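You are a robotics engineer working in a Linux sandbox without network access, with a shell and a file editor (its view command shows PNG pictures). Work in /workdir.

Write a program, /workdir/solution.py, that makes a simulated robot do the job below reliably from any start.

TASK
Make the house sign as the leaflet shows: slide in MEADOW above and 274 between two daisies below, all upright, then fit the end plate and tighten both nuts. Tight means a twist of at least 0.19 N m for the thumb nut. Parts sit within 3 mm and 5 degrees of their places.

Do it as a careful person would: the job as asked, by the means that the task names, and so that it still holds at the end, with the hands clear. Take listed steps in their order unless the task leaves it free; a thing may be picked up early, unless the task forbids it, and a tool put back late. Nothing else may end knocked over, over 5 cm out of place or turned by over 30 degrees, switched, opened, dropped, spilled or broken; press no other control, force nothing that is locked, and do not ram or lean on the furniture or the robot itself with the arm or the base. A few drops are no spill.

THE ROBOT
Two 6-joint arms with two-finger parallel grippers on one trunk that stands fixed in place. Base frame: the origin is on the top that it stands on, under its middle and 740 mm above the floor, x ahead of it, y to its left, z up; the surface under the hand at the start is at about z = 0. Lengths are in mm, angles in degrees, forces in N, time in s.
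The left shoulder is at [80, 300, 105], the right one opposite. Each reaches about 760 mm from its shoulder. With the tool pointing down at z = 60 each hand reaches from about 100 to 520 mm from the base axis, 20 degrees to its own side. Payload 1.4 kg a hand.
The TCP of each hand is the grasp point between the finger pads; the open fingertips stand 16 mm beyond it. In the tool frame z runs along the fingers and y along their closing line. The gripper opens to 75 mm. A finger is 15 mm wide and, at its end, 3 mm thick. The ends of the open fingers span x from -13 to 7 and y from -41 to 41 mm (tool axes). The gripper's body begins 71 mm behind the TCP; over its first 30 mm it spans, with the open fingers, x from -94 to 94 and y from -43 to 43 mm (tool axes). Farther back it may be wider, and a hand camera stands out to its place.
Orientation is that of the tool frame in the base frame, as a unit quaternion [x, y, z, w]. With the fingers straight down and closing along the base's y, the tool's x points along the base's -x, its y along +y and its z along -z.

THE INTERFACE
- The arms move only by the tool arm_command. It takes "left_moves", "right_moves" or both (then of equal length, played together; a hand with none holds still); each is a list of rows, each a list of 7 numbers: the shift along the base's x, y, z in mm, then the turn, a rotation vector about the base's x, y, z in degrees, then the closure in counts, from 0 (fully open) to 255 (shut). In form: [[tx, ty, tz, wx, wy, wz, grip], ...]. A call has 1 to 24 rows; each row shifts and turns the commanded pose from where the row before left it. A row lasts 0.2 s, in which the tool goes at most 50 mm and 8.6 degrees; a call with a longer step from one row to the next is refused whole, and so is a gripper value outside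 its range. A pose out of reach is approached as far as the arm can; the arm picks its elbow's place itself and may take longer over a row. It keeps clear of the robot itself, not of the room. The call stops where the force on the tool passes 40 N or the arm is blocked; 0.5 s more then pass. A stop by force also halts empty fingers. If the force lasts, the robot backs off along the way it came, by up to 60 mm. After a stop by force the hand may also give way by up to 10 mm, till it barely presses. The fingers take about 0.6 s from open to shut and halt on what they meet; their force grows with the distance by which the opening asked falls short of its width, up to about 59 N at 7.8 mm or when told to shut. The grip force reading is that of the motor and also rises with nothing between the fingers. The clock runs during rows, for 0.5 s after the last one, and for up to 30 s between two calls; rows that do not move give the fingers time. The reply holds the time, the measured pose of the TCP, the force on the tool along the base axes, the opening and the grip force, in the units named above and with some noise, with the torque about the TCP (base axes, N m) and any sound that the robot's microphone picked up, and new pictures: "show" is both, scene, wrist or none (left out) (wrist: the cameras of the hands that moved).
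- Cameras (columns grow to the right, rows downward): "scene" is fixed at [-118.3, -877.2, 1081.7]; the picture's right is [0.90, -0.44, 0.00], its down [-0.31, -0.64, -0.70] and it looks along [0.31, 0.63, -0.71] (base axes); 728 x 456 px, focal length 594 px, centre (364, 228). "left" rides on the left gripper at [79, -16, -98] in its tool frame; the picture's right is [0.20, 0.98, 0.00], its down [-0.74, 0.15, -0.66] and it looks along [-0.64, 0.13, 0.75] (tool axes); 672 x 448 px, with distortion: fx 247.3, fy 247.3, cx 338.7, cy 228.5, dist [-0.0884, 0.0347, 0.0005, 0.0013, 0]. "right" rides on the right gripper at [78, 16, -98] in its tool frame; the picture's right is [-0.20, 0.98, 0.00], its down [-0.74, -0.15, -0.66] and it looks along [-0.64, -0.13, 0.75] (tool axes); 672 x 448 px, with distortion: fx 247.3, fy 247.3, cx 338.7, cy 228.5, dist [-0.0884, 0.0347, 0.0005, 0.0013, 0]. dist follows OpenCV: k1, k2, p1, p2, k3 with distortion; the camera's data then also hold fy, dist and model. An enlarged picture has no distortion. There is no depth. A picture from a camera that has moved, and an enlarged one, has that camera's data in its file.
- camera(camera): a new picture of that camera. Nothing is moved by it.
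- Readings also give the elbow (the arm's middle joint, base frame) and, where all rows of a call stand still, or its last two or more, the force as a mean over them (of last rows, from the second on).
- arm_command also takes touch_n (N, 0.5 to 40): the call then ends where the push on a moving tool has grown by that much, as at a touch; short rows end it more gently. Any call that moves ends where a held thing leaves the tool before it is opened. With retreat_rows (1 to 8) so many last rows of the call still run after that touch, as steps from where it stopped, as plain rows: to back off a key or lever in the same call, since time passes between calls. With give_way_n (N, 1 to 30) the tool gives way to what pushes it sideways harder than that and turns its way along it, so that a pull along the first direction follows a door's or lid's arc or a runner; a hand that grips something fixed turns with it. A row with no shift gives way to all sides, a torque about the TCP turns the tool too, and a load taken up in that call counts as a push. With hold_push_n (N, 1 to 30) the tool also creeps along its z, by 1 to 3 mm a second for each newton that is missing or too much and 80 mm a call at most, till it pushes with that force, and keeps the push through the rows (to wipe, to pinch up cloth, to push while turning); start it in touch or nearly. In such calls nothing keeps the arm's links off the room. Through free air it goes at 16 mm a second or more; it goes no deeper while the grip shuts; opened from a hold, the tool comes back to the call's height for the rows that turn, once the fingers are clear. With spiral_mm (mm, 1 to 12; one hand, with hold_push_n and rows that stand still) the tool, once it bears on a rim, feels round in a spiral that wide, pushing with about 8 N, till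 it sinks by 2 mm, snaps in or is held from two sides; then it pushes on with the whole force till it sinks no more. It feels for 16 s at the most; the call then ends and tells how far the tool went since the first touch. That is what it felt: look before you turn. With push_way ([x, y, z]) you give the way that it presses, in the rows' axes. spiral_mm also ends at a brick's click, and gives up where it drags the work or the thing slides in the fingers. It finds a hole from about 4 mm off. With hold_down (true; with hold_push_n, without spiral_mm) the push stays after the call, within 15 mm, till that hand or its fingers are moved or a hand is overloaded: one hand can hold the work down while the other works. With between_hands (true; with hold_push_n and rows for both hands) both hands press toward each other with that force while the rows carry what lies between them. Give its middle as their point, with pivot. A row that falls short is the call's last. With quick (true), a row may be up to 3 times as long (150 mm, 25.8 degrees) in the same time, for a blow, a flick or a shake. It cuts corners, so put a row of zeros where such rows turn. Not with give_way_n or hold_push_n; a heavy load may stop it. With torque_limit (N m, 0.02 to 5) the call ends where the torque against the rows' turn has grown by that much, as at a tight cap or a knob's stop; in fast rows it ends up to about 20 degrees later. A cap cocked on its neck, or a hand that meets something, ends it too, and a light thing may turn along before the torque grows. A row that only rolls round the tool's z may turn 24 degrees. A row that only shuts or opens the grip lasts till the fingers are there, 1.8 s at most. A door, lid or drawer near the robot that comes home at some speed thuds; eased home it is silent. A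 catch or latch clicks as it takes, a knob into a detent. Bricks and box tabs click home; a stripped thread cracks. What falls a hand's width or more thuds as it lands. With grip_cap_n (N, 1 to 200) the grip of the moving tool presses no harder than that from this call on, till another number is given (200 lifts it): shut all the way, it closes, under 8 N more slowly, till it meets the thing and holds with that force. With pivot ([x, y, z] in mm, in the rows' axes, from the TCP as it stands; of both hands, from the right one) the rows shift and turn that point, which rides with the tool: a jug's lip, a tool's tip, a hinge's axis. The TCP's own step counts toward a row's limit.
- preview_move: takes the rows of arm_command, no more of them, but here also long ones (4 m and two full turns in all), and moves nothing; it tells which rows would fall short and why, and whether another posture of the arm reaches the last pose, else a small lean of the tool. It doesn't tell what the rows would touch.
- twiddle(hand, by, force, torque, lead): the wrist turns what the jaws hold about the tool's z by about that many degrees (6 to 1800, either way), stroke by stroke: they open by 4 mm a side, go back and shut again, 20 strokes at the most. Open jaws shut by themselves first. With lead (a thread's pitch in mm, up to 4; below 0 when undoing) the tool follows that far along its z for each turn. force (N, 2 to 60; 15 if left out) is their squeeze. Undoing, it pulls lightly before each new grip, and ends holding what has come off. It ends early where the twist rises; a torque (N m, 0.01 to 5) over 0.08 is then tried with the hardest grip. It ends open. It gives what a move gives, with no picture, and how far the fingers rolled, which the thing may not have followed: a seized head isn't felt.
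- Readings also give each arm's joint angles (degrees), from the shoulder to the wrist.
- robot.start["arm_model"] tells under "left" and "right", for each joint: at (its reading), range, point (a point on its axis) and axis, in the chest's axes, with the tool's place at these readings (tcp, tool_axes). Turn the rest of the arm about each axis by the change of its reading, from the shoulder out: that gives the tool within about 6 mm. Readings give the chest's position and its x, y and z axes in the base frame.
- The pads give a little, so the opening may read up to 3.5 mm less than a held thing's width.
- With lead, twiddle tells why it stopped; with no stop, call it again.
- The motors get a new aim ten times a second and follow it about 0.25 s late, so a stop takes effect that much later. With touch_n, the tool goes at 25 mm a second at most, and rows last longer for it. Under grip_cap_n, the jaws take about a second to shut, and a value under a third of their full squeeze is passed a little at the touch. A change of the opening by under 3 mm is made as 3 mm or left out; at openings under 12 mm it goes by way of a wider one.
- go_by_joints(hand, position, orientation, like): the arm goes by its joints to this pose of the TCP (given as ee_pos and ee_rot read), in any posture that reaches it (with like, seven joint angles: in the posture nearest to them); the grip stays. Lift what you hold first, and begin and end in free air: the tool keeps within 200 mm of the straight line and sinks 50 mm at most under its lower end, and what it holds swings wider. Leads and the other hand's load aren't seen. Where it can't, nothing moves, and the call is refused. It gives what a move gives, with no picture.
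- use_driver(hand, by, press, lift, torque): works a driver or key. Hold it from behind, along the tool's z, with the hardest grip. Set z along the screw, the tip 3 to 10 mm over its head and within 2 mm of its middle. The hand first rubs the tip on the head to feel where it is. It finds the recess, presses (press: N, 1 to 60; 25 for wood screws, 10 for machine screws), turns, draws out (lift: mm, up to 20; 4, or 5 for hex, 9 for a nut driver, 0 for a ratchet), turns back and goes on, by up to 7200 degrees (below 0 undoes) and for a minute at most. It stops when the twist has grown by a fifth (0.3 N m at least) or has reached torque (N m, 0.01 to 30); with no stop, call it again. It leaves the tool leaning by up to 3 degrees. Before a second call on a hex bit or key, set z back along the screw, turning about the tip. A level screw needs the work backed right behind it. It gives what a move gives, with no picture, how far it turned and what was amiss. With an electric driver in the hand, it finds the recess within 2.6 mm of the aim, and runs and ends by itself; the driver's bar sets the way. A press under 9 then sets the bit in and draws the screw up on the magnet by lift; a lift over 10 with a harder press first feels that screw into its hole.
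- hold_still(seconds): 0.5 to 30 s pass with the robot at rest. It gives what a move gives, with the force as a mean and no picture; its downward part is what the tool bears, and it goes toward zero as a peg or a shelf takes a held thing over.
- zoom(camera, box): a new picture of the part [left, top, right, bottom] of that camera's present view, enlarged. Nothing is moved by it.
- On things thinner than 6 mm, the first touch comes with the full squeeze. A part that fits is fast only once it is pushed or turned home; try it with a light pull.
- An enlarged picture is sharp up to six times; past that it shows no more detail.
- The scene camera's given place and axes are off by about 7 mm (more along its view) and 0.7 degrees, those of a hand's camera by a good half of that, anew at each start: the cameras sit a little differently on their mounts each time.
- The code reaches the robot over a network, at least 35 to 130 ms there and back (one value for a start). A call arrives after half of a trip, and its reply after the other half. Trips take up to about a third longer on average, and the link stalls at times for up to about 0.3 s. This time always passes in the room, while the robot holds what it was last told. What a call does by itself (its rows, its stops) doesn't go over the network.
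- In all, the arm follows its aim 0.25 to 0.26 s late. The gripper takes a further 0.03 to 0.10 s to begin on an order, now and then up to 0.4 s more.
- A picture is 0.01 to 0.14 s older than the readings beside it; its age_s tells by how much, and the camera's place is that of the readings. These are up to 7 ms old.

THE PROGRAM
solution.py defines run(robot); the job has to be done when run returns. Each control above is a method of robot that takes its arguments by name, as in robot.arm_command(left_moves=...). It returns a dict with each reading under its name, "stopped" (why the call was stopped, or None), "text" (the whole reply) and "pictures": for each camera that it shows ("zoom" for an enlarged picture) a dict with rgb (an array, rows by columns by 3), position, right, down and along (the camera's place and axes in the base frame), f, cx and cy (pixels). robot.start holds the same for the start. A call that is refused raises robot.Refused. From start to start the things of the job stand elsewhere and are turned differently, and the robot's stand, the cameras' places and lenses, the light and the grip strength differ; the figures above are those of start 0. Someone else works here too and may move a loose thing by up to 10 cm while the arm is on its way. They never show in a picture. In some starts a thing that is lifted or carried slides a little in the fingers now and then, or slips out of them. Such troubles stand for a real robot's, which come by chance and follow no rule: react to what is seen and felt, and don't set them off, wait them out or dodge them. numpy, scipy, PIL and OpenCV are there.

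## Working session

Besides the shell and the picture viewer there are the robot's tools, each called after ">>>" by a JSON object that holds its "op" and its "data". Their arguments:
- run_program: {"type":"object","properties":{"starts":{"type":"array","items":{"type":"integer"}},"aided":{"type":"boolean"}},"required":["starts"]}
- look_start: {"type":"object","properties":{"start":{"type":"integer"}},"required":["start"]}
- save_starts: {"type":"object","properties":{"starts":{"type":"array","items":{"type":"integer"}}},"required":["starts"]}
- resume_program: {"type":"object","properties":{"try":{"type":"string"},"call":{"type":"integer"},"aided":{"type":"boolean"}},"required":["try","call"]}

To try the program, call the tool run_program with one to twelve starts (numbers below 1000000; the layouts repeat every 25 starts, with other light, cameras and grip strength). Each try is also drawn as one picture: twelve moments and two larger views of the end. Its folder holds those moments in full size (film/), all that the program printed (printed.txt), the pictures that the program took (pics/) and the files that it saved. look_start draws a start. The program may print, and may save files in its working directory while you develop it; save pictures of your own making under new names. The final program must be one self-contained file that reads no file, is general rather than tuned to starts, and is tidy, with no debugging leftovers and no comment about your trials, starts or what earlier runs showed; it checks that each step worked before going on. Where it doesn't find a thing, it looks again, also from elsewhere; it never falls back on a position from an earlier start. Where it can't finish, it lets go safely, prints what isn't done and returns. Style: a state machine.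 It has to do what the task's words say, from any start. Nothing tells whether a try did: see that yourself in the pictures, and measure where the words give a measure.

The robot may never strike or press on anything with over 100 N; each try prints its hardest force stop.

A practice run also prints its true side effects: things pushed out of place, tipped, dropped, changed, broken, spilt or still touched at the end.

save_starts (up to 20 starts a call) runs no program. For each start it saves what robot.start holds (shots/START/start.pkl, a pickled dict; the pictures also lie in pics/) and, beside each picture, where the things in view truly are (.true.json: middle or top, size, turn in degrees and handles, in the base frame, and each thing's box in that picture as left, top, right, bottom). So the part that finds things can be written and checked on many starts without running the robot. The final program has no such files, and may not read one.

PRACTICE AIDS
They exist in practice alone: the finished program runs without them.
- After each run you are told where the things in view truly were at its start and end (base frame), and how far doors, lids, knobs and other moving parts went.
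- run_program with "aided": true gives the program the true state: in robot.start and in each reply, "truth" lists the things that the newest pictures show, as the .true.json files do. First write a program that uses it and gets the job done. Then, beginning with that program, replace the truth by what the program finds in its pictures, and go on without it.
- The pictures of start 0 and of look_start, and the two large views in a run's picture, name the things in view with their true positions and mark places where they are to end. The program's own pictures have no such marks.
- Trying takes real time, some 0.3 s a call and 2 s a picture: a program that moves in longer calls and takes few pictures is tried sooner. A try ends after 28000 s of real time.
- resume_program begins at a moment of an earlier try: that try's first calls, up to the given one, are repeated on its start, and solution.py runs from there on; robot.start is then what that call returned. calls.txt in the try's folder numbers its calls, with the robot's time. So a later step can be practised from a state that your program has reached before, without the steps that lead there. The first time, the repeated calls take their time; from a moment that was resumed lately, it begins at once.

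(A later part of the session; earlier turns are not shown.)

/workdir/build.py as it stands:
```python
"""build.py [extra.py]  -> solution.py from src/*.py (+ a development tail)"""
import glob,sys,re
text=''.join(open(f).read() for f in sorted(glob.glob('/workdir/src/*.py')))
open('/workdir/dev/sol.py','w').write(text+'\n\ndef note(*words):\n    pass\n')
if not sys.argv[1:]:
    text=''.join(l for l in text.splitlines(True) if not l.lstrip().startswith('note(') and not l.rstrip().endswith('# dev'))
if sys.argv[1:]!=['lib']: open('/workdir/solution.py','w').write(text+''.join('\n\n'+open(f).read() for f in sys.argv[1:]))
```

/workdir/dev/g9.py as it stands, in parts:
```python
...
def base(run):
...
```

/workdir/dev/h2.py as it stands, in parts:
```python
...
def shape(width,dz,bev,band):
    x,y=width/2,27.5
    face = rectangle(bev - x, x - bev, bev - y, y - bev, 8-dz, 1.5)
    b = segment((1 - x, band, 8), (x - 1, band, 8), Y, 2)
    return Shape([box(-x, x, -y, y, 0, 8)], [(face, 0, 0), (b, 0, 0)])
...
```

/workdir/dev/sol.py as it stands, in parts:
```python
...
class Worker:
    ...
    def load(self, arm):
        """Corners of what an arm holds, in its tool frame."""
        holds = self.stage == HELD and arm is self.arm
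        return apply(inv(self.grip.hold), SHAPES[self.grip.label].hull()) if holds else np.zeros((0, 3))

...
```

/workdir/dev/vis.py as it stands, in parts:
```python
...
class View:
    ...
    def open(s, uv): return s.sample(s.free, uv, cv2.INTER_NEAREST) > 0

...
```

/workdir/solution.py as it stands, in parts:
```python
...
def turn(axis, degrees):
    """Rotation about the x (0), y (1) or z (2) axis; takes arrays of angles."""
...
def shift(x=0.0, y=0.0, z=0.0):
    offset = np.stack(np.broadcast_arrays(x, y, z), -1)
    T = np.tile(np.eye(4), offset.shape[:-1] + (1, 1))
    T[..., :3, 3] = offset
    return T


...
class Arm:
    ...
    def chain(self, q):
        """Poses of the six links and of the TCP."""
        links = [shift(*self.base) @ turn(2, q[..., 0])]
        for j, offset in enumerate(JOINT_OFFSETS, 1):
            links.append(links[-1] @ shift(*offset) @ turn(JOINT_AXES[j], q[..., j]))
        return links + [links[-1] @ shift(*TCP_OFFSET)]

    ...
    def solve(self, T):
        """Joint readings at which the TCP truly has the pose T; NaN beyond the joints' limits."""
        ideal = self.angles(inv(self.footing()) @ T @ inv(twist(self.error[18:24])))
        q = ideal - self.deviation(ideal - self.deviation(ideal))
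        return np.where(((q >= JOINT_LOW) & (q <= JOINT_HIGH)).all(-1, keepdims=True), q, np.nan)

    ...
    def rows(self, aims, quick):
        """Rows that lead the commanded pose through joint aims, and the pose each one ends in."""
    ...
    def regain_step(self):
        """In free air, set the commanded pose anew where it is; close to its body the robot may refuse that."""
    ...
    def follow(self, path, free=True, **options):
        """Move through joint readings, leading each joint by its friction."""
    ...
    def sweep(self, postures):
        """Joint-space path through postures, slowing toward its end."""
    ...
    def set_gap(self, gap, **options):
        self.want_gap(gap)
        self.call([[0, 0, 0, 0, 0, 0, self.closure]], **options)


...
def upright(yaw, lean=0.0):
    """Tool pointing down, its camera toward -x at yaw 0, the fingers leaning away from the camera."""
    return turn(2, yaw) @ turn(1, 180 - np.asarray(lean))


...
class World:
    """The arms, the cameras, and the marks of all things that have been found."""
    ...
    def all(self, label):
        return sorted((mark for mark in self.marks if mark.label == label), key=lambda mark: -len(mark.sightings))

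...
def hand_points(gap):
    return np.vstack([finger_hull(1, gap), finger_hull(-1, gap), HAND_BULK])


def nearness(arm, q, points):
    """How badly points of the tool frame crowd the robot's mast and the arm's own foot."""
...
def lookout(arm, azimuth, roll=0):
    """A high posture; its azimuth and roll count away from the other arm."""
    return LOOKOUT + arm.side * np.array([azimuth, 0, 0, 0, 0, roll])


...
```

```bash
cd /workdir; for s in 1 7 6 3 4; do echo "=== $s"; grep -n -i "short" runs/027_start$s/tap.txt | cut -c1-420 | head -4; done; cat dev/harness.py; cat dev/x31.py | head -60
```

```text
=== 1
282:282 arm_command {'right_moves': 4} t=433.5 real=0.6 stop=None right hand out of reach, approached as far as the arm can: row 2 (row 2: the arm would meet the robot's body; short by 12.0 mm and 0.0 degrees) | right joints allow a turn about the tool's z of: [130.0, 0.0]
287:287 arm_command {'right_moves': 4} t=439.8 real=0.7 stop=None right hand out of reach, approached as far as the arm can: row 1 (row 1: the arm would meet the robot's body; short by 5.0 mm and 0.0 degrees) | right joints allow a turn about the tool's z of: [130.0, 0.0]
290:290 arm_command {'right_moves': 18} t=444.6 real=1.1 stop=None right hand out of reach, approached as far as the arm can: row 6 (row 6: the arm would meet the other arm; short by 1.0 mm and 6.0 degrees) | right joints allow a turn about the tool's z of: [20.0, 0.0]
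292:292 arm_command {'right_moves': 19} t=448.2 real=1.0 stop=None right hand out of reach, approached as far as the arm can: row 4 (row 4: the arm would meet the other arm; short by 1.0 mm and 3.0 degrees) | right joints allow a turn about the tool's z of: [0.0, -10.0]
=== 7
336:336 arm_command {'right_moves': 3} t=516.6 real=0.9 stop=None right hand out of reach, approached as far as the arm can: row 2 (row 2: the arm would meet the other arm; short by 12.0 mm and 0.0 degrees) | right joints allow a turn about the tool's z of: [100.0, -140.0]
342:342 arm_command {'right_moves': 3} t=521.6 real=0.4 stop=None right hand out of reach, approached as far as the arm can: row 1 (row 1: the arm would meet the robot's body; short by 7.0 mm and 0.0 degrees) | right joints allow a turn about the tool's z of: [90.0, -130.0]
369:369 arm_command {'left_moves': 3} t=560.3 real=0.6 stop=None left hand out of reach, approached as far as the arm can: row 3 (row 3: the arm would meet the robot's body; short by 10.0 mm and 0.0 degrees) | left joints allow a turn about the tool's z of: [90.0, -160.0]
377:377 arm_command {'right_moves': 3} t=577.2 real=0.8 stop=None right hand out of reach, approached as far as the arm can: row 2 (row 2: the arm would meet the robot's body; short by 12.0 mm and 0.0 degrees) | right joints allow a turn about the tool's z of: [100.0, -140.0]
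=== 6
81:81 arm_command {'left_moves': 3} t=139.6 real=0.5 stop=None left hand out of reach, approached as far as the arm can: row 3 (row 3: the arm would meet the robot's body; short by 10.0 mm and 1.0 degrees) | left joints allow a turn about the tool's z of: [70.0, -120.0]
86:86 arm_command {'left_moves': 3} t=143.7 real=0.5 stop=None left hand out of reach, approached as far as the arm can: row 3 (row 3: the arm would meet the robot's body; short by 9.0 mm and 0.0 degrees) | left joints allow a turn about the tool's z of: [60.0, -50.0]
110:110 arm_command {'left_moves': 3} t=166.3 real=0.5 stop=None left hand out of reach, approached as far as the arm can: row 3 (row 3: the arm would meet the robot's body; short by 12.0 mm and 0.0 degrees) | left joints allow a turn about the tool's z of: [40.0, -60.0]
206:206 arm_command {'left_moves': 3} t=275.1 real=0.7 stop=None left hand out of reach, approached as far as the arm can: row 2 (row 2: the arm would meet the robot's body; short by 3.0 mm and 0.0 degrees) | left joints allow a turn about the tool's z of: [60.0, -50.0]
=== 3
=== 4
759:759 arm_command {'left_moves': 24} t=1063.0 real=1.8 stop=None left hand out of reach, approached as far as the arm can: row 17 (row 17: the arm would meet the robot's body; short by 1.0 mm and 4.0 degrees) | left joints allow a turn about the tool's z of: [0.0, -110.0]
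766:766 arm_command {'left_moves': 4} t=1073.1 real=0.5 stop=None left hand out of reach, approached as far as the arm can: row 3 (row 3: the arm would meet the robot's body; short by 3.0 mm and 4.0 degrees) | left joints allow a turn about the tool's z of: [80.0, -20.0]
772:772 arm_command {'left_moves': 24} t=1081.9 real=1.9 stop=None left hand out of reach, approached as far as the arm can: row 17 (row 17: the arm would meet the robot's body; short by 4.0 mm and 4.0 degrees) | left joints allow a turn about the tool's z of: [0.0, -110.0]
790:790 arm_command {'left_moves': 21} t=1114.5 real=2.5 stop=None left hand out of reach, approached as far as the arm can: row 21 (row 21: the arm would meet the robot's body; short by 3.0 mm and 0.0 degrees) | left joints allow a turn about the tool's z of: [80.0, -10.0]
"""development only: logs all calls and replies"""
import pickle, time, traceback, numpy as np
class Tap:
    def __init__(s, robot):
        s._r=robot; s.start=robot.start; s.Refused=robot.Refused; s.f=open('tap.pkl','wb'); s.count=0
        pickle.dump(dict(robot.start),s.f); s.txt=open('tap.txt','w'); s.truth=robot.start.get('truth')
    def __getattr__(s,name):
        def call(**kw):
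            t=time.time()
            try: r=getattr(s._r,name)(**kw)
            except s._r.Refused as e:
                pickle.dump((name,kw,('refused',str(e))),s.f); s.txt.write(f'{s.count} {name} REFUSED {e}\n'); s.count+=1; raise
            s.count+=1; pickle.dump((name,kw,dict(r)),s.f); s.f.flush()
            if r.get('truth'): s.truth=r['truth']
            k={a:(b if 'moves' not in a else len(b)) for a,b in kw.items()}
            extra=[l for l in r['text'].split('\n') if not l.startswith(('left_','right_','chest','time_s'))]
            s.txt.write(f"{s.count} {name} {k} t={r.get('time_s')} real={time.time()-t:.1f} stop={r.get('stopped')} {' | '.join(extra)[:400]}\n"); s.txt.flush()
            return r
        return call
def load(run):
    f=open(f'/workdir/runs/{run}/tap.pkl','rb'); start=pickle.load(f); calls=[]
    while True:
        try: calls.append(pickle.load(f))
        except (EOFError,pickle.UnpicklingError): return start,calls
class Refused(Exception): pass
class Replay:
    """feeds the logged replies back in order"""
    Refused=Refused
    def __init__(s,run): s.start,s.calls=load(run); s.count=0; s.truth=s.start.get('truth')
    def __getattr__(s,name):
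        def call(**kw):
            if s.count>=len(s.calls): raise SystemExit('end of log')
            n,k,r=s.calls[s.count]; s.count+=1
            if n!=name: raise SystemExit(f'diverged at {s.count}: {name} vs {n}')
            if isinstance(r,tuple): raise Refused(r[1])
            if r.get('truth'): s.truth=r['truth']
            return r
        return call
import pickle,re
def run(robot):
    w=World(robot); rng=np.random.default_rng(int(abs(robot.start['left_ee_pos'][0])*10)); out=[]
    for arm in w.arms:
        arm.error=arm.error*0; arm.regain_step(); arm.follow(arm.sweep([lookout(arm,20)]))
    for arm in w.arms:
        arm.follow(arm.sweep([lookout(arm,-10)])); n=0
        while n<330:
            mast=n%2; centre=np.zeros(2) if mast else arm.base[:2]
            d=rng.uniform(-50,50) if mast else rng.uniform(-110,110)
            R=upright(rng.uniform(0,360),rng.choice([-30,-15,0,0,0,15,30,41])); z=rng.choice([18,45,70])
            rs=np.arange(220,20,-10.); T=shift(centre[0]+rs*np.cos(np.radians(d)),centre[1]+rs*np.sin(np.radians(d)),z)@R
            q=arm.solve(T); ok=~np.isnan(q[:,0]); k=len(q) if ok.all() else ok.argmin()
            if k<6: continue
            Ts=np.concatenate([arm.chain(np.linspace(arm.q,q[0],5)[1:-1])[-1],T[:k]]); P=arm.command; rows=[]
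            for G in Ts:
                rows.append([*(G[:3,3]-P[:3,3]).round(2).tolist(),*Rotation.from_matrix(G[:3,:3]@P[:3,:3].T).as_rotvec(degrees=True).round(2).tolist(),0]); P=G
            try: txt=robot.preview_move(**{arm.name+'_moves':rows})['text']
            except robot.Refused as e: txt='REFUSED '+str(e)
            out.append(dict(arm=arm.name,base=arm.base,mast=mast,T=Ts,q=q[:k],text=txt)); n+=1
        arm.follow(arm.sweep([lookout(arm,20)]))
    pickle.dump(out,open('body.pkl','wb'))
```

```bash
cd /workdir; ls runs/027_start6/film | head -20; python - <<'EOF'
import cv2,glob
ims=[]
for s in (6,1,4,7):
    f=sorted(glob.glob(f'/workdir/runs/027_start{s}/film/*'))
    im=cv2.imread(f[7 if s!=4 else 11]); print(f[7],im.shape); ims.append(cv2.resize(im,(900,int(900*im.shape[0]/im.shape[1]))))
import numpy as np
cv2.imwrite('/workdir/tmp/m.png',np.vstack([np.hstack(ims[:2]),np.hstack(ims[2:])]))
EOF
ls dev | tr '\n' ' '; ls runs | tr '\n' ' '
```

```text
00_0s.png
01_19s.png
02_30s.png
03_78s.png
04_107s.png
05_133s.png
06_148s.png
07_174s.png
08_206s.png
09_243s.png
10_274s.png
11_305s.png
/workdir/runs/027_start6/film/07_174s.png (400, 640, 3)
/workdir/runs/027_start1/film/07_258s.png (400, 640, 3)
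/workdir/runs/027_start4/film/07_488s.png (400, 640, 3)
/workdir/runs/027_start7/film/07_307s.png (400, 640, 3)
__pycache__ base.py cfg.json dump.py dv.py ed.py fm.py g1.py g10.py g11.py g2.py g20.py g21.py g22.py g23.py g24.py g25.py g26.py g27.py g3.py g30.py g31.py g32.py g33.py g34.py g35.py g36.py g37.py g38.py g39.py g4.py g40.py g5.py g6.py g7.py g8.py g9.py geo1.py h1.py h2.py h3.py h4.py h5.py h6.py h7.py harness.py kin.py lay.py mont.py off.py off2.py reg.py rm.py rv.py sol.py t1.py t2.py t3.py t4.py t5.py t6.py t7.py tail.py vis.py x1.py x2.py x20.py x21.py x3.py x30.py x31.py 003_start12 004_start13 005_start13 006_start13 007_start17 007_start42 008_start17 009_start17 010_start13 010_start19 011_start13 012_start0 012_start1 012_start10 012_start12 013_start0 013_start12 013_start20 013_start37 013_start4 013_start7 014_start13 015_start18 016_start18 017_start18 018_start18 019_start18 020_start18 021_start18 022_start0 022_start18 022_start2 022_start5 023_start0 023_start5 024_start0 024_start12 024_start5 025_start12 026_start101 026_start103 026_start104 026_start106 026_start107 026_start108 027_start1 027_start3 027_start4 027_start6 027_start7 
```

View /workdir/tmp/m.png

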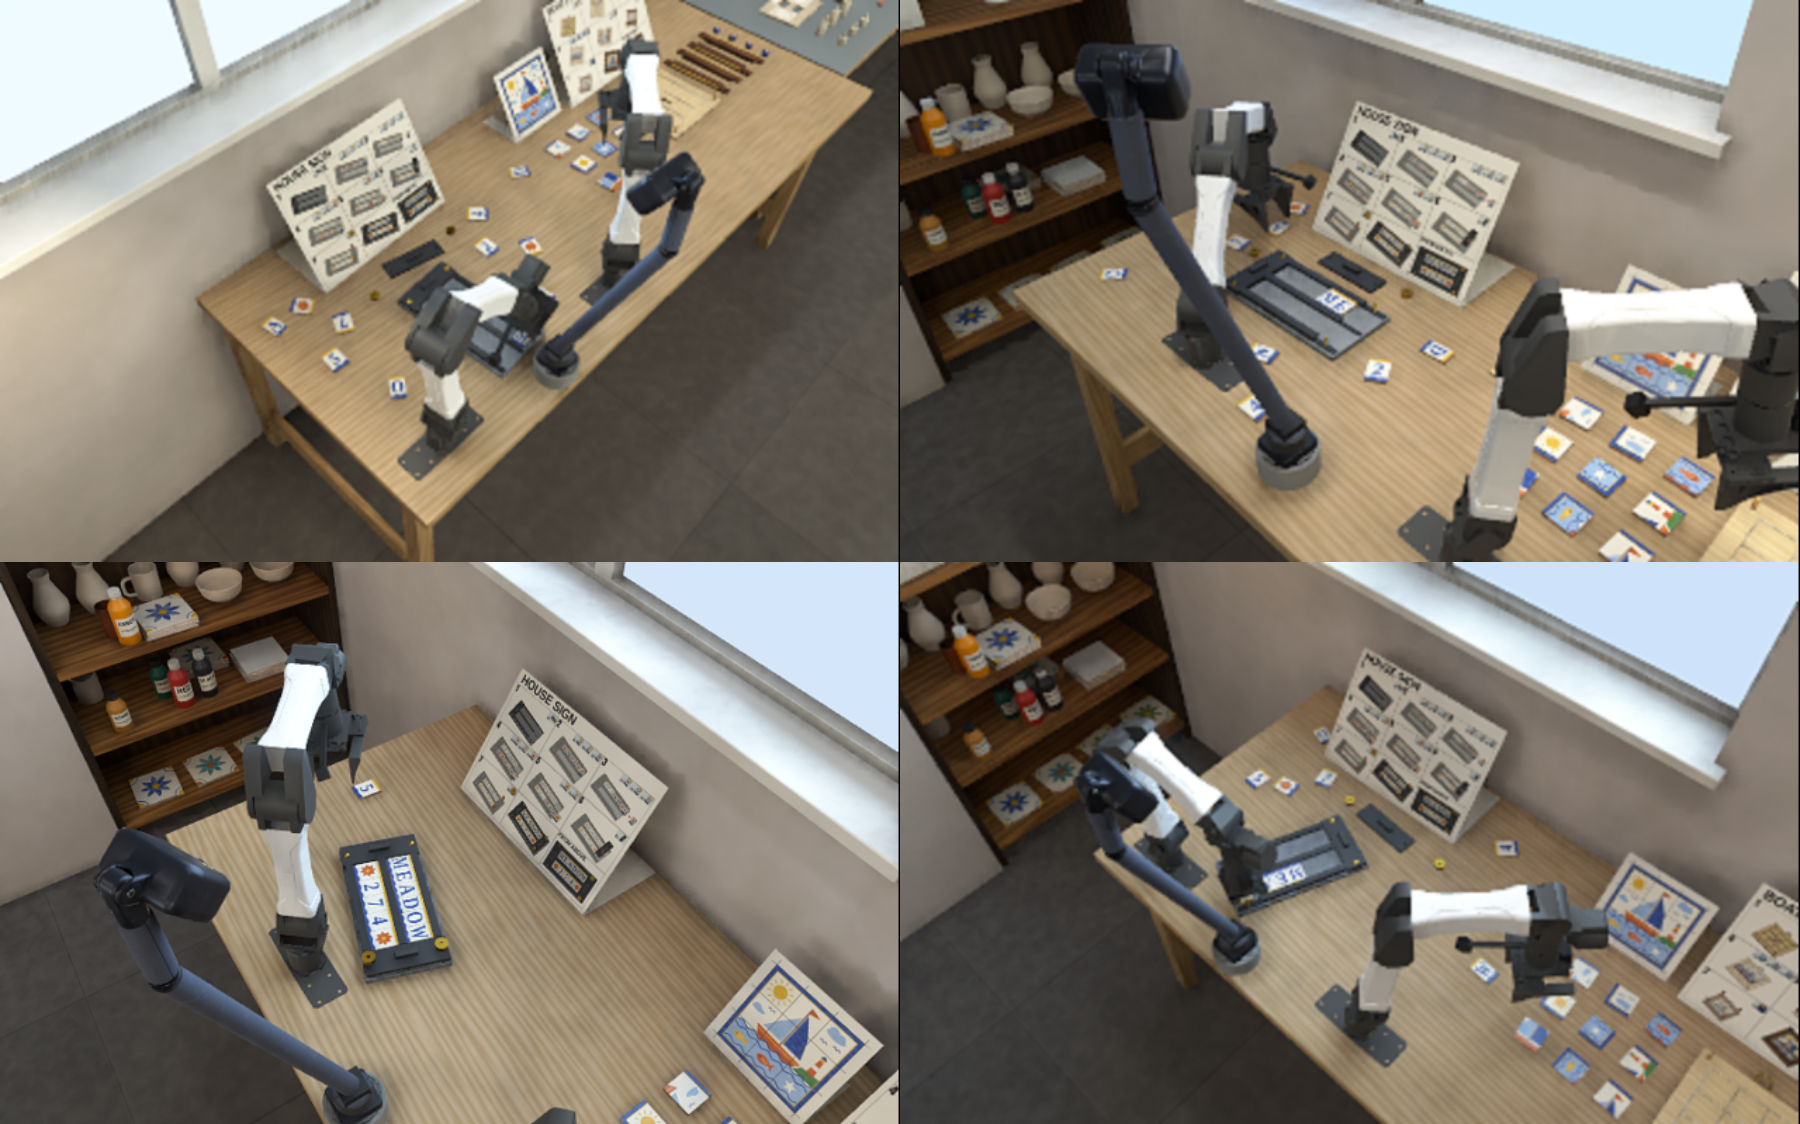

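```bash
cd /workdir; ls runs/023_start*/body.pkl; python - <<'EOF'
import pickle,numpy as np,collections,re
d=pickle.load(open('/workdir/runs/023_start0/body.pkl','rb'))
for k in (0,1,2,3,5,8): print(d[k]['mast'],d[k]['text'][:420].replace('\n',' | '),'\n')
for s in range(25):
    st=pickle.load(open(f'/workdir/shots/{s}/start.pkl','rb')); print(s,np.round(st['pictures']['scene']['position']),end='; ')
EOF
grep -l body.pkl dev/*.py; cat dev/lay.py | head -30
```

```text
runs/023_start0/body.pkl
runs/023_start5/body.pkl
0 left hand would fall short: row 11, 12, 13, 14, 15, 16, 17, 18, 19, 20, 21, 22, 23 (row 11: the arm would meet the robot's body; short by 5.0 mm and 0.0 degrees; no clear posture reaches the last pose from here) 

1 left hand would fall short: row 20, 21, 22, 23 (row 20: the arm would meet the robot's body; short by 5.0 mm and 0.0 degrees; no clear posture reaches the last pose from here) 

0 left hand would fall short: row 15, 16, 17, 18, 19, 20, 21, 22 (row 15: the arm would meet the robot's body; short by 6.0 mm and 0.0 degrees; no clear posture reaches the last pose from here) 

1 left hand would fall short: row 13, 14, 15, 16, 17, 18, 19, 20, 21, 22, 23 (row 13: the arm would meet the robot's body; short by 9.0 mm and 0.0 degrees; no clear posture reaches the last pose from here) 

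1 left hand would fall short: row 17, 18, 19, 20, 21, 22, 23 (row 17: the arm would meet the robot's body; short by 5.0 mm and 0.0 degrees; no clear posture reaches the last pose from here) 

0 left hand would fall short: row 13, 14 (row 13: the arm would meet the robot's body; short by 8.0 mm and 0.0 degrees; no clear posture reaches the last pose from here; it does with the tool turned by [7.0, 9.0, -10.0] degrees about the base axes) 

0 [-118. -877. 1082.]; 1 [-486. -639.  960.]; 2 [ -19. -634.  719.]; 3 [-188. -285.  851.]; 4 [-160. -511. 1228.]; 5 [-345.  855.  653.]; 6 [-477.  828. 1495.]; 7 [-434. -725. 1492.]; 8 [-348.  897. 1046.]; 9 [-146.  216. 1450.]; 10 [1.000e+00 1.121e+03 7.050e+02]; 11 [  35. -406.  872.]; 12 [850. 324. 937.]; 13 [-186.  154. 1389.]; 14 [-525. -803.  847.]; 15 [  38.  311. 1086.]; 16 [-212. -527.  727.]; 17 [-385. 1037. 1243.]; 18 [-399. -878. 1296.]; 19 [  48.  374. 1179.]; 20 [-176.  911.  659.]; 21 [-311. -438.  797.]; 22 [ 101.  216. 1104.]; 23 [-460.  510.  748.]; 24 [  36.   69. 1132.]; dev/g31.py
dev/x31.py
import json,glob,numpy as np,cv2
def truth(s):
    seen={}
    for f in glob.glob(f'/workdir/shots/{s}/pics/*.true.json'):
        for t in json.load(open(f))['things']: seen[(t['name'],tuple(t['centre']))]=t
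    return list(seen.values())
if __name__=='__main__':
    ims=[]
    for s in range(25):
        im=np.full((300,400,3),255,np.uint8); px=lambda x,y:(int(200-y/4),int(260-x/4))
        for y in(300,-300): cv2.circle(im,px(60,y),12,(0,0,0),1); cv2.circle(im,px(60,y),117,(200,200,200),1)
        cv2.circle(im,px(0,0),10,(0,0,0),-1)
        T=truth(s)
        for t in T:
            c=t['centre'];a=np.radians(t['yaw']);w,h=t['size'][:2];R=np.array([[np.cos(a),-np.sin(a)],[np.sin(a),np.cos(a)]])
            P=np.array([px(*(c[:2]+R@[i*w/2,j*h/2])) for i,j in((1,1),(1,-1),(-1,-1),(-1,1))],np.int32)
            n=t['name'];col=(0,0,255) if 'nut' in n else (0,150,0) if 'plate' in n else (90,90,90) if 'frame' in n else (255,0,0)
            cv2.polylines(im,[P],True,col,1)
            if 'frame' in n: cv2.circle(im,px(*(c[:2]+R@[131,0])),4,(0,0,255),-1)
            if 'tile' in n: cv2.line(im,tuple(P[0]),tuple(P[3]),(0,200,255),2)
        cv2.putText(im,f'{s} ({len(T)})',(5,15),0,.5,(0,0,0)); cv2.rectangle(im,(0,0),(399,299),(0,0,0)); ims.append(im)
    cv2.imwrite('tmp/b.png',np.vstack([np.hstack(ims[i:i+5]) for i in range(0,25,5)]))
```

```bash
cd /workdir; cat src/a_math.py | sed -n 1,107p; grep -n "finger_hull" -A14 src/c_shapes.py | head -60
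```

```text
"""Assemble the house sign: MEADOW above, daisy-2-7-4-daisy below, end plate, two thumb nuts.

Lengths are in mm and angles in degrees; poses are 4x4 matrices. A thing's own frame has its origin
in the middle of its underside and z upward. The job runs as a state machine (class Job).
"""
import collections
import contextlib
import copy
import functools
import itertools

import cv2
import numpy as np
from scipy import ndimage
from scipy.spatial.transform import Rotation

X, Y, Z = np.eye(3)


class Setback(Exception):
    """A step did not work; the state machine recovers and tries again."""


class Blocked(Setback):
    """A pose is of no use: the arm can't get there, or its camera can't see from there."""


class Resisted(Setback):
    """A turn has ended at its torque limit."""


# ---------------------------------------------------------------- poses

def turn(axis, degrees):
    """Rotation about the x (0), y (1) or z (2) axis; takes arrays of angles."""
    angle = np.radians(degrees)
    T = np.tile(np.eye(4), np.shape(angle) + (1, 1))
    i, j = (axis + 1) % 3, (axis + 2) % 3
    T[..., i, i] = T[..., j, j] = np.cos(angle)
    T[..., j, i] = np.sin(angle)
    T[..., i, j] = -np.sin(angle)
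    return T


def shift(x=0.0, y=0.0, z=0.0):
    offset = np.stack(np.broadcast_arrays(x, y, z), -1)
    T = np.tile(np.eye(4), offset.shape[:-1] + (1, 1))
    T[..., :3, 3] = offset
    return T


def pose(R, position):
    T = np.eye(4)
    T[:3, :3], T[:3, 3] = R, position
    return T


def flat(x, y, yaw, z=0.0):
    return shift(x, y, z) @ turn(2, yaw)


def inv(T):
    return np.linalg.inv(T)


def apply(T, points):
    """Transform points (n, 3) by a pose or by a stack of poses."""
    points = np.asarray(points, float)
    origin = T[..., :3, 3] if T.ndim == 2 else T[..., None, :3, 3]
    return points @ np.swapaxes(T[..., :3, :3], -1, -2) + origin


def twist(x):
    return pose(Rotation.from_rotvec(x[3:], degrees=True).as_matrix(), x[:3])


def untwist(T):
    return np.r_[T[:3, 3], Rotation.from_matrix(T[:3, :3]).as_rotvec(degrees=True)]


def yaw_of(T):
    return np.degrees(np.arctan2(T[..., 1, 0], T[..., 0, 0]))


def tilt_of(T):
    return np.degrees(np.arccos(np.clip(T[..., 2, 2], -1, 1)))


def levelled(T):
    return flat(T[0, 3], T[1, 3], yaw_of(T), T[2, 3])


def wrap(degrees, period=360):
    return (degrees + period / 2) % period - period / 2


def length(v):
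    return np.linalg.norm(v, axis=-1)


def apart(A, B):
    """Distance in plan between two poses."""
    return length(A[..., :2, 3] - B[..., :2, 3])


def grid(*axes):
    return np.array(list(itertools.product(*axes)), float)
139:def finger_hull(side, gap):
140-    """Corners of one finger in the tool frame."""
141-    sections = ((TIP, -3, 6.5, 3), (0, -13, 7, 5.5), (-20, -28, 7, 12), (-40, -42, 8, 20), (-60, -60, 10, 27))
142-    return np.array([(x, side * (gap / 2 + y), z) for z, back, front, thick in sections
143-                     for x in (back, front) for y in (0, thick)], float)
144-
145-
146-# Painted strokes on each tile: a width, then the points of a line.
147-GLYPHS = {
148-    "M": ((1.5, -11, 15.5, -10, -13.5), (3.5, -8, 15, -1.5, -9.5), (1.5, -1.5, -9.5, 7, 16), (4.5, 8.5, 14, 8.5, -12)),
149-    "E": ((5.5, -6, 14, -6, -11), (2, -11, 14.5, 8, 14.5, 8.5, 10), (2.5, -5, 1.5, 5, 1.5), (2, -11, -12, 9, -12, 10, -7)),
150-    "A": ((2, -9, -11, -11.5, -13, -1, 16), (5.5, 0.5, 13.5, 8.5, -11.5), (2, -6, -2, 5, -3)),
151-    "D": ((5.5, -7, 13, -7, -10.5), (2, -11, 14.5, 1, 14.5), (4, 3, 14, 8, 10, 9.5, 0.5, 8, -7, 4, -11), (1.5, -11, -12, 1, -12)),
152-    "O": ((5, -7.5, 11, -9.5, 7, -9.5, -4, -7.5, -8), (5, 6.5, 12, 9.5, 6, 9.5, -2, 7.5, -8),
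153-          (2, -7, 13, -1, 14.5, 3, 14.5, 7, 13), (2, -7, -10, -1, -12.7, 1, -12.7, 7, -10)),
```

```bash
cd /workdir; python dev/lay.py; cat dev/g31.py | head -50
```

```text
import pickle,re,collections,sys
sys.path.insert(0,'/workdir/dev')
from sol import *
from scipy.spatial import ConvexHull
np.set_printoptions(precision=1,suppress=True,linewidth=200)
def data(run):
    D=pickle.load(open(f'/workdir/runs/{run}/body.pkl','rb')); out=[]
    for d in D:
        m=re.search(r"\(row (\d+): the arm would meet the robot's body; short by ([\d.]+) mm and ([\d.]+)",d['text'])
        if not m: continue
        k=int(m[1])-1
        if k<4 or float(m[3])>1: continue
        u=d['T'][k-1][:3,3]-d['T'][k][:3,3]; T=shift(*(u/10*min(float(m[2]),12)))@d['T'][k]
        out.append((d['arm'],d['mast'],T,d['base']))
    return out
def dense(gap):
    P=[]
    for pts in (finger_hull(1,gap),finger_hull(-1,gap),HAND_BULK[:16],HAND_BULK[18:26],np.r_[HAND_BULK[12:18],HAND_BULK[26:]]):
        for a,b in itertools.combinations(pts,2):
            if (np.abs(a-b)<1e-6).sum()>=1: P+=list(np.linspace(a,b,max(2,int(length(a-b)/6))))
    return np.array(P)
if __name__=='__main__':
    P=dense(OPEN); print(P.shape)
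    ims=[]
    for run in ('023_start5','023_start0'):
        B=data(run); print(len(B),B[0][3])
        W=np.concatenate([apply(T,P) for a,m,T,b in B]); row=[]
        for z0,z1 in ((0,30),(30,60),(60,90),(90,130),(130,180),(180,300)):
            im=np.full((840,260,3),255,np.uint8); S=W[(W[:,2]>=z0)&(W[:,2]<z1)]
            i=np.round(420-S[:,1]).astype(int); j=np.round(S[:,0]+60).astype(int); ok=(i>=0)&(i<840)&(j>=0)&(j<260); im[i[ok],j[ok]]=(200,120,0)
            for g in range(-400,401,100): im[420-g]=0
            for g in (0,100): im[:,g+60]=0
            for c in ((0,0),(80,300),(80,-300)): cv2.circle(im,(c[0]+60,420-c[1]),58,(0,0,255))
            cv2.putText(im,f'{z0}-{z1}',(5,15),0,.5,(0,0,0)); row.append(im)
        ims.append(np.hstack(row))
    cv2.imwrite('/workdir/tmp/m.png',cv2.resize(np.vstack(ims),None,fx=.9,fy=.9,interpolation=cv2.INTER_AREA))
```

View /workdir/tmp/b.png

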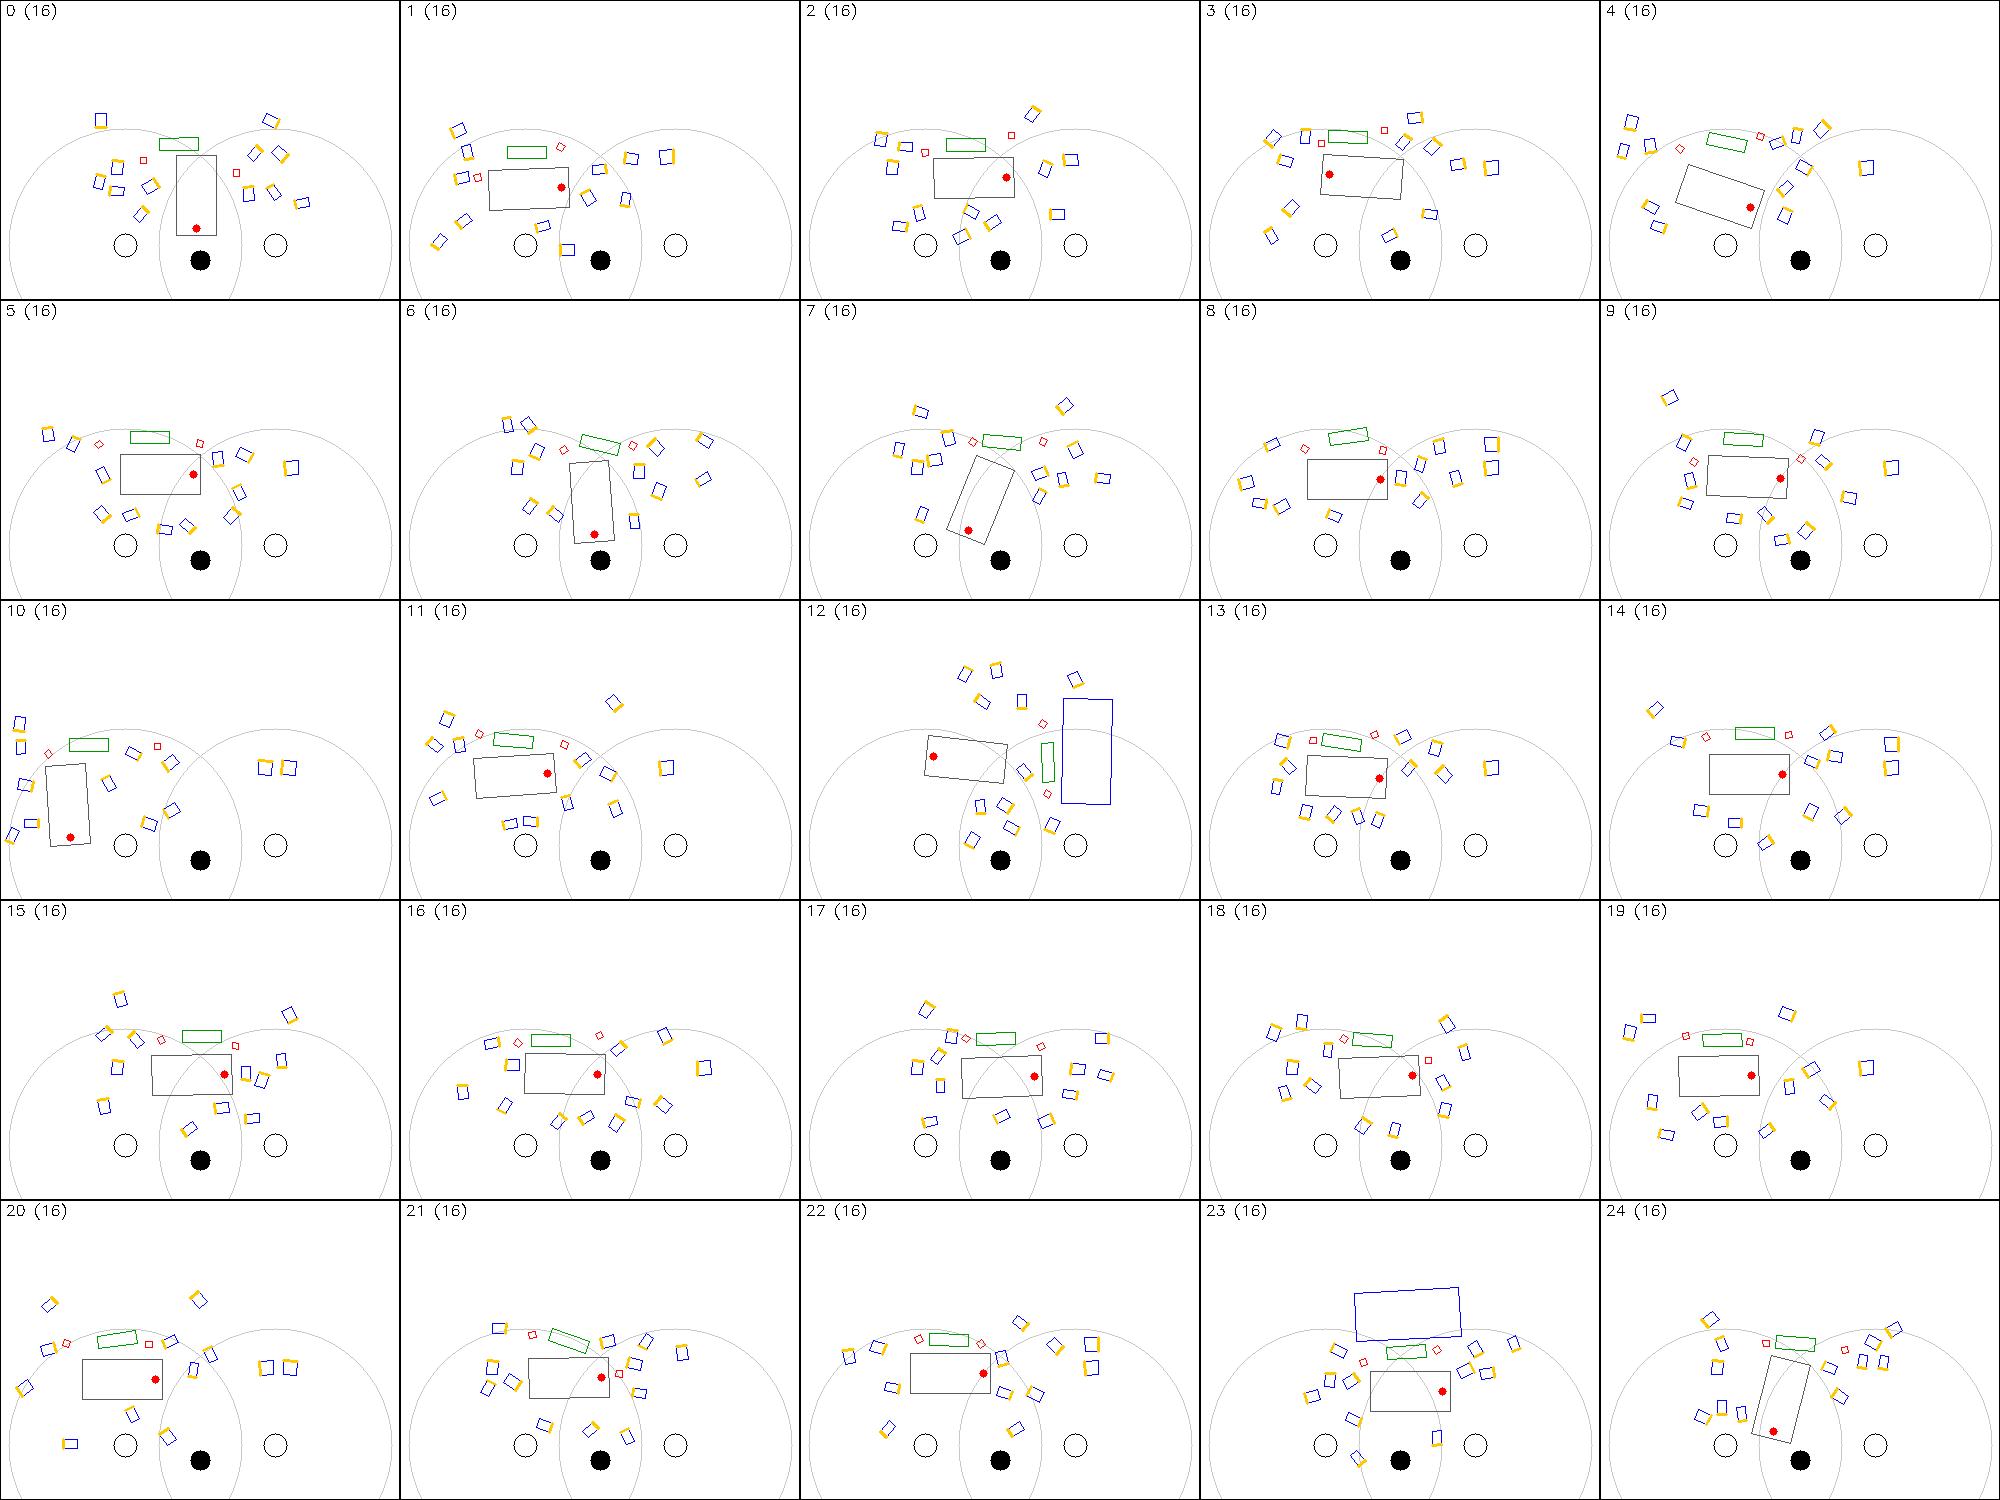

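```bash
cd /workdir; cat > dev/x32.py <<'EOF'
import pickle,re,time
def run(robot):
    w=World(robot); rng=np.random.default_rng(int(abs(robot.start['pictures']['scene']['position'][0])*10)); out=[]
    for arm in w.arms:
        arm.error=arm.error*0; arm.regain_step(); arm.follow(arm.sweep([lookout(arm,-10)])); arm.follow(arm.sweep([lookout(arm,30)]))
    for arm,other in (w.arms,w.arms[::-1]):
        arm.follow(arm.sweep([lookout(arm,-25)])); arm.regain_step()
        for gap in (75,0,45):
          arm.set_gap(gap); n=0
          while n<240:
            kind=n%3; centre=[np.zeros(2),arm.base[:2],other.base[:2]][kind]
            d=rng.uniform(-100,100) if kind<2 else arm.side*rng.uniform(10,110)
            R=upright(rng.uniform(0,360),rng.uniform(-45,55) if rng.random()<.7 else 0)@turn(0,rng.uniform(-35,35)*(rng.random()<.4))
            u=np.array([np.cos(np.radians(d)),np.sin(np.radians(d)),0])
            if rng.random()<.75: P=np.r_[centre,rng.choice([18,30,45,70,rng.uniform(70,200)])]+np.arange(220,20,-10.)[:,None]*u
            else: P=np.r_[centre,0]+rng.uniform(40,130)*u+np.arange(210,10,-10.)[:,None]*Z
            T=shift(*P.T)@R
            q=arm.solve(T); ok=~np.isnan(q[:,0])
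            a=ok.argmax(); T,q,ok=T[a:],q[a:],ok[a:]; k=len(q) if ok.all() else ok.argmin()
            if k<5 or nearness(arm,q[0],hand_points(gap))>0: continue
            lead=min(24-k,7)
            Ts=np.concatenate([arm.chain(np.linspace(arm.q,q[0],lead+2)[1:-1])[-1],T[:k]]); P=arm.command; rows=[]
            for G in Ts:
                rows.append([*(G[:3,3]-P[:3,3]).round(2).tolist(),*Rotation.from_matrix(G[:3,:3]@P[:3,:3].T).as_rotvec(degrees=True).round(2).tolist(),arm.closure]); P=G
            try: txt=robot.preview_move(**{arm.name+'_moves':rows})['text']
            except robot.Refused as e: txt='REFUSED '+str(e)
            out.append(dict(arm=arm.name,base=arm.base,kind=kind,T=Ts,lead=lead,q=q[:k],gap=gap,other=other.q,text=txt)); n+=1
        arm.follow(arm.sweep([lookout(arm,30)]))
        pickle.dump((out,robot.start['pictures']['scene']['position'],{k:v for k,v in robot.start.items() if k!='pictures'}),open('body.pkl','wb'))
EOF
python build.py dev/tail.py dev/x32.py; tail -5 solution.py | cut -c1-100
```

```text
            try: txt=robot.preview_move(**{arm.name+'_moves':rows})['text']
            except robot.Refused as e: txt='REFUSED '+str(e)
            out.append(dict(arm=arm.name,base=arm.base,kind=kind,T=Ts,lead=lead,q=q[:k],gap=gap,othe
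        arm.follow(arm.sweep([lookout(arm,30)]))
        pickle.dump((out,robot.start['pictures']['scene']['position'],{k:v for k,v in robot.start.it
```

>>> {"op": "run_program", "data": {"starts": [6,7,24,11]}}

```text
start 6: the program ran to its end; ended at 107 s after 1456 calls; force stops 0; side effects: none; picture: runs/028_start6/film.png
truly, at the start (base frame, mm): slate sign frame middle [232.0, 33.0, 19.0], turned -176.0 degrees; letter m tile middle [323.0, -414.0, 4.0], turned 32.0 degrees; letter e tile middle [183.0, 177.0, 4.0], turned -40.0 degrees; letter a tile middle [540.0, 369.0, 4.0], turned -80.0 degrees; letter d tile middle [477.0, -420.0, 4.0], turned -33.0 degrees; letter o tile middle [215.0, 280.0, 4.0], turned -126.0 degrees; letter w tile middle [154.0, -138.0, 4.0], turned -86.0 degrees; daisy tile middle [540.0, 286.0, 4.0], turned 126.0 degrees; number two tile middle [354.0, -157.0, 4.0], turned -91.0 degrees; number seven tile middle [434.0, 251.0, 4.0], turned 65.0 degrees; number four tile middle [450.0, -225.0, 4.0], turned -47.0 degrees; daisy tile middle [277.0, -237.0, 4.0], turned 69.0 degrees; end plate middle [460.0, -1.0, 10.0], turned -13.0 degrees; thumb nut middle [440.0, 145.0, 7.0], turned -57.0 degrees; thumb nut middle [457.0, -131.0, 7.0], turned 150.0 degrees; number five tile middle [369.0, 330.0, 4.0], turned -94.0 degrees
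truly, at the end (base frame, mm): slate sign frame middle [232.0, 33.0, 19.0], turned -176.0 degrees; letter m tile middle [323.0, -414.0, 4.0], turned 32.0 degrees; letter e tile middle [183.0, 177.0, 4.0], turned -40.0 degrees; letter a tile middle [540.0, 369.0, 4.0], turned -80.0 degrees; letter d tile middle [477.0, -420.0, 4.0], turned -33.0 degrees; letter o tile middle [215.0, 280.0, 4.0], turned -126.0 degrees; letter w tile middle [154.0, -138.0, 4.0], turned -86.0 degrees; daisy tile middle [540.0, 286.0, 4.0], turned 126.0 degrees; number two tile middle [354.0, -157.0, 4.0], turned -91.0 degrees; number seven tile middle [434.0, 251.0, 4.0], turned 65.0 degrees; number four tile middle [450.0, -225.0, 4.0], turned -47.0 degrees; daisy tile middle [277.0, -237.0, 4.0], turned 69.0 degrees; end plate middle [460.0, -1.0, 10.0], turned -13.0 degrees; thumb nut middle [440.0, 145.0, 7.0], turned -57.0 degrees; thumb nut middle [457.0, -131.0, 7.0], turned 150.0 degrees; sail picture tile middle [274.0, -567.0, 5.0], turned -85.0 degrees

start 7: the program ran to its end; ended at 152 s after 1456 calls; force stops 0; side effects: none; picture: runs/028_start7/film.png
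truly, at the start (base frame, mm): slate sign frame middle [241.0, 78.0, 19.0], turned 158.0 degrees; letter m tile middle [322.0, -251.0, 4.0], turned 99.0 degrees; letter e tile middle [182.0, 312.0, 4.0], turned 68.0 degrees; letter a tile middle [441.0, 405.0, 4.0], turned 79.0 degrees; letter d tile middle [253.0, -158.0, 4.0], turned -119.0 degrees; letter o tile middle [591.0, 316.0, 4.0], turned -18.0 degrees; letter w tile middle [325.0, -412.0, 4.0], turned -4.0 degrees; daisy tile middle [400.0, 261.0, 4.0], turned 8.0 degrees; number two tile middle [346.0, -161.0, 4.0], turned -159.0 degrees; number seven tile middle [487.0, 205.0, 4.0], turned -75.0 degrees; number four tile middle [616.0, -259.0, 4.0], turned 44.0 degrees; daisy tile middle [440.0, -302.0, 4.0], turned -63.0 degrees; end plate middle [471.0, -8.0, 10.0], turned -5.0 degrees; thumb nut middle [472.0, 109.0, 7.0], turned -36.0 degrees; thumb nut middle [472.0, -173.0, 7.0], turned -116.0 degrees; number five tile middle [369.0, 330.0, 4.0], turned -94.0 degrees
truly, at the end (base frame, mm): slate sign frame middle [241.0, 78.0, 19.0], turned 158.0 degrees; letter m tile middle [322.0, -251.0, 4.0], turned 99.0 degrees; letter e tile middle [182.0, 312.0, 4.0], turned 68.0 degrees; letter a tile middle [441.0, 405.0, 4.0], turned 79.0 degrees; letter d tile middle [253.0, -158.0, 4.0], turned -119.0 degrees; letter o tile middle [591.0, 316.0, 4.0], turned -18.0 degrees; letter w tile middle [325.0, -412.0, 4.0], turned -4.0 degrees; daisy tile middle [400.0, 261.0, 4.0], turned 8.0 degrees; number seven tile middle [487.0, 205.0, 4.0], turned -75.0 degrees; number four tile middle [616.0, -259.0, 4.0], turned 44.0 degrees; daisy tile middle [440.0, -302.0, 4.0], turned -63.0 degrees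; end plate middle [471.0, -8.0, 10.0], turned -5.0 degrees; thumb nut middle [472.0, 109.0, 7.0], turned -36.0 degrees; thumb nut middle [472.0, -173.0, 7.0], turned -116.0 degrees; number five tile middle [369.0, 330.0, 4.0], turned -94.0 degrees; sail picture tile middle [274.0, -567.0, 5.0], turned -85.0 degrees

start 24: the program ran to its end; ended at 165 s after 1456 calls; force stops 0; side effects: none; picture: runs/028_start24/film.png
truly, at the start (base frame, mm): slate sign frame middle [242.0, 76.0, 19.0], turned 166.0 degrees; letter m tile middle [369.0, -119.0, 4.0], turned -22.0 degrees; letter e tile middle [211.0, 312.0, 4.0], turned 91.0 degrees; letter a tile middle [183.0, 233.0, 4.0], turned 96.0 degrees; letter d tile middle [394.0, -251.0, 4.0], turned 83.0 degrees; letter o tile middle [464.0, 311.0, 4.0], turned -69.0 degrees; letter w tile middle [390.0, -335.0, 4.0], turned 84.0 degrees; daisy tile middle [171.0, 389.0, 4.0], turned 155.0 degrees; number two tile middle [253.0, -161.0, 4.0], turned -33.0 degrees; number seven tile middle [562.0, 358.0, 4.0], turned 39.0 degrees; number four tile middle [471.0, -292.0, 4.0], turned 150.0 degrees; daisy tile middle [521.0, -377.0, 4.0], turned 32.0 degrees; end plate middle [466.0, 19.0, 10.0], turned -5.0 degrees; thumb nut middle [466.0, 135.0, 7.0], turned -84.0 degrees; thumb nut middle [439.0, -181.0, 7.0], turned -171.0 degrees; number five tile middle [369.0, 330.0, 4.0], turned -94.0 degrees
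truly, at the end (base frame, mm): slate sign frame middle [242.0, 76.0, 19.0], turned 166.0 degrees; letter m tile middle [369.0, -119.0, 4.0], turned -22.0 degrees; letter e tile middle [211.0, 312.0, 4.0], turned 91.0 degrees; letter a tile middle [183.0, 233.0, 4.0], turned 96.0 degrees; letter d tile middle [394.0, -251.0, 4.0], turned 83.0 degrees; letter o tile middle [464.0, 311.0, 4.0], turned -69.0 degrees; letter w tile middle [390.0, -335.0, 4.0], turned 84.0 degrees; daisy tile middle [171.0, 389.0, 4.0], turned 155.0 degrees; number two tile middle [253.0, -161.0, 4.0], turned -33.0 degrees; number seven tile middle [562.0, 358.0, 4.0], turned 39.0 degrees; number four tile middle [471.0, -292.0, 4.0], turned 150.0 degrees; daisy tile middle [521.0, -377.0, 4.0], turned 32.0 degrees; end plate middle [466.0, 19.0, 10.0], turned -5.0 degrees; thumb nut middle [466.0, 135.0, 7.0], turned -84.0 degrees; thumb nut middle [439.0, -181.0, 7.0], turned -171.0 degrees; sail picture tile middle [274.0, -567.0, 5.0], turned -85.0 degrees

start 11: the program ran to its end; ended at 191 s after 1456 calls; force stops 0; side effects: none; picture: runs/028_start11/film.png
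truly, at the start (base frame, mm): slate sign frame middle [337.0, 339.0, 19.0], turned -86.0 degrees; letter m tile middle [229.0, 131.0, 4.0], turned -76.0 degrees; letter e tile middle [143.0, 359.0, 4.0], turned 11.0 degrees; letter a tile middle [459.0, 660.0, 4.0], turned -39.0 degrees; letter d tile middle [155.0, 278.0, 4.0], turned 176.0 degrees; letter o tile middle [247.0, 648.0, 4.0], turned -155.0 degrees; letter w tile middle [400.0, 68.0, 4.0], turned 36.0 degrees; daisy tile middle [562.0, 613.0, 4.0], turned -112.0 degrees; number two tile middle [205.0, -62.0, 4.0], turned -68.0 degrees; number seven tile middle [459.0, 562.0, 4.0], turned -81.0 degrees; number four tile middle [627.0, -56.0, 4.0], turned 132.0 degrees; daisy tile middle [344.0, -33.0, 4.0], turned 152.0 degrees; end plate middle [477.0, 347.0, 10.0], turned -5.0 degrees; thumb nut middle [503.0, 482.0, 7.0], turned 58.0 degrees; thumb nut middle [460.0, 142.0, 7.0], turned -113.0 degrees; sun picture tile middle [368.0, -267.0, 5.0], turned 2.0 degrees
truly, at the end (base frame, mm): slate sign frame middle [337.0, 339.0, 19.0], turned -86.0 degrees; letter m tile middle [229.0, 131.0, 4.0], turned -76.0 degrees; letter e tile middle [143.0, 359.0, 4.0], turned 11.0 degrees; letter a tile middle [459.0, 660.0, 4.0], turned -39.0 degrees; letter d tile middle [155.0, 278.0, 4.0], turned 176.0 degrees; letter o tile middle [247.0, 648.0, 4.0], turned -155.0 degrees; letter w tile middle [400.0, 68.0, 4.0], turned 36.0 degrees; daisy tile middle [562.0, 613.0, 4.0], turned -112.0 degrees; number two tile middle [205.0, -62.0, 4.0], turned -68.0 degrees; number seven tile middle [459.0, 562.0, 4.0], turned -81.0 degrees; number four tile middle [627.0, -56.0, 4.0], turned 132.0 degrees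; daisy tile middle [344.0, -33.0, 4.0], turned 152.0 degrees; end plate middle [477.0, 347.0, 10.0], turned -5.0 degrees; thumb nut middle [503.0, 482.0, 7.0], turned 58.0 degrees; thumb nut middle [460.0, 142.0, 7.0], turned -113.0 degrees; pennant picture tile middle [274.0, -455.0, 5.0], turned -94.0 degrees
```

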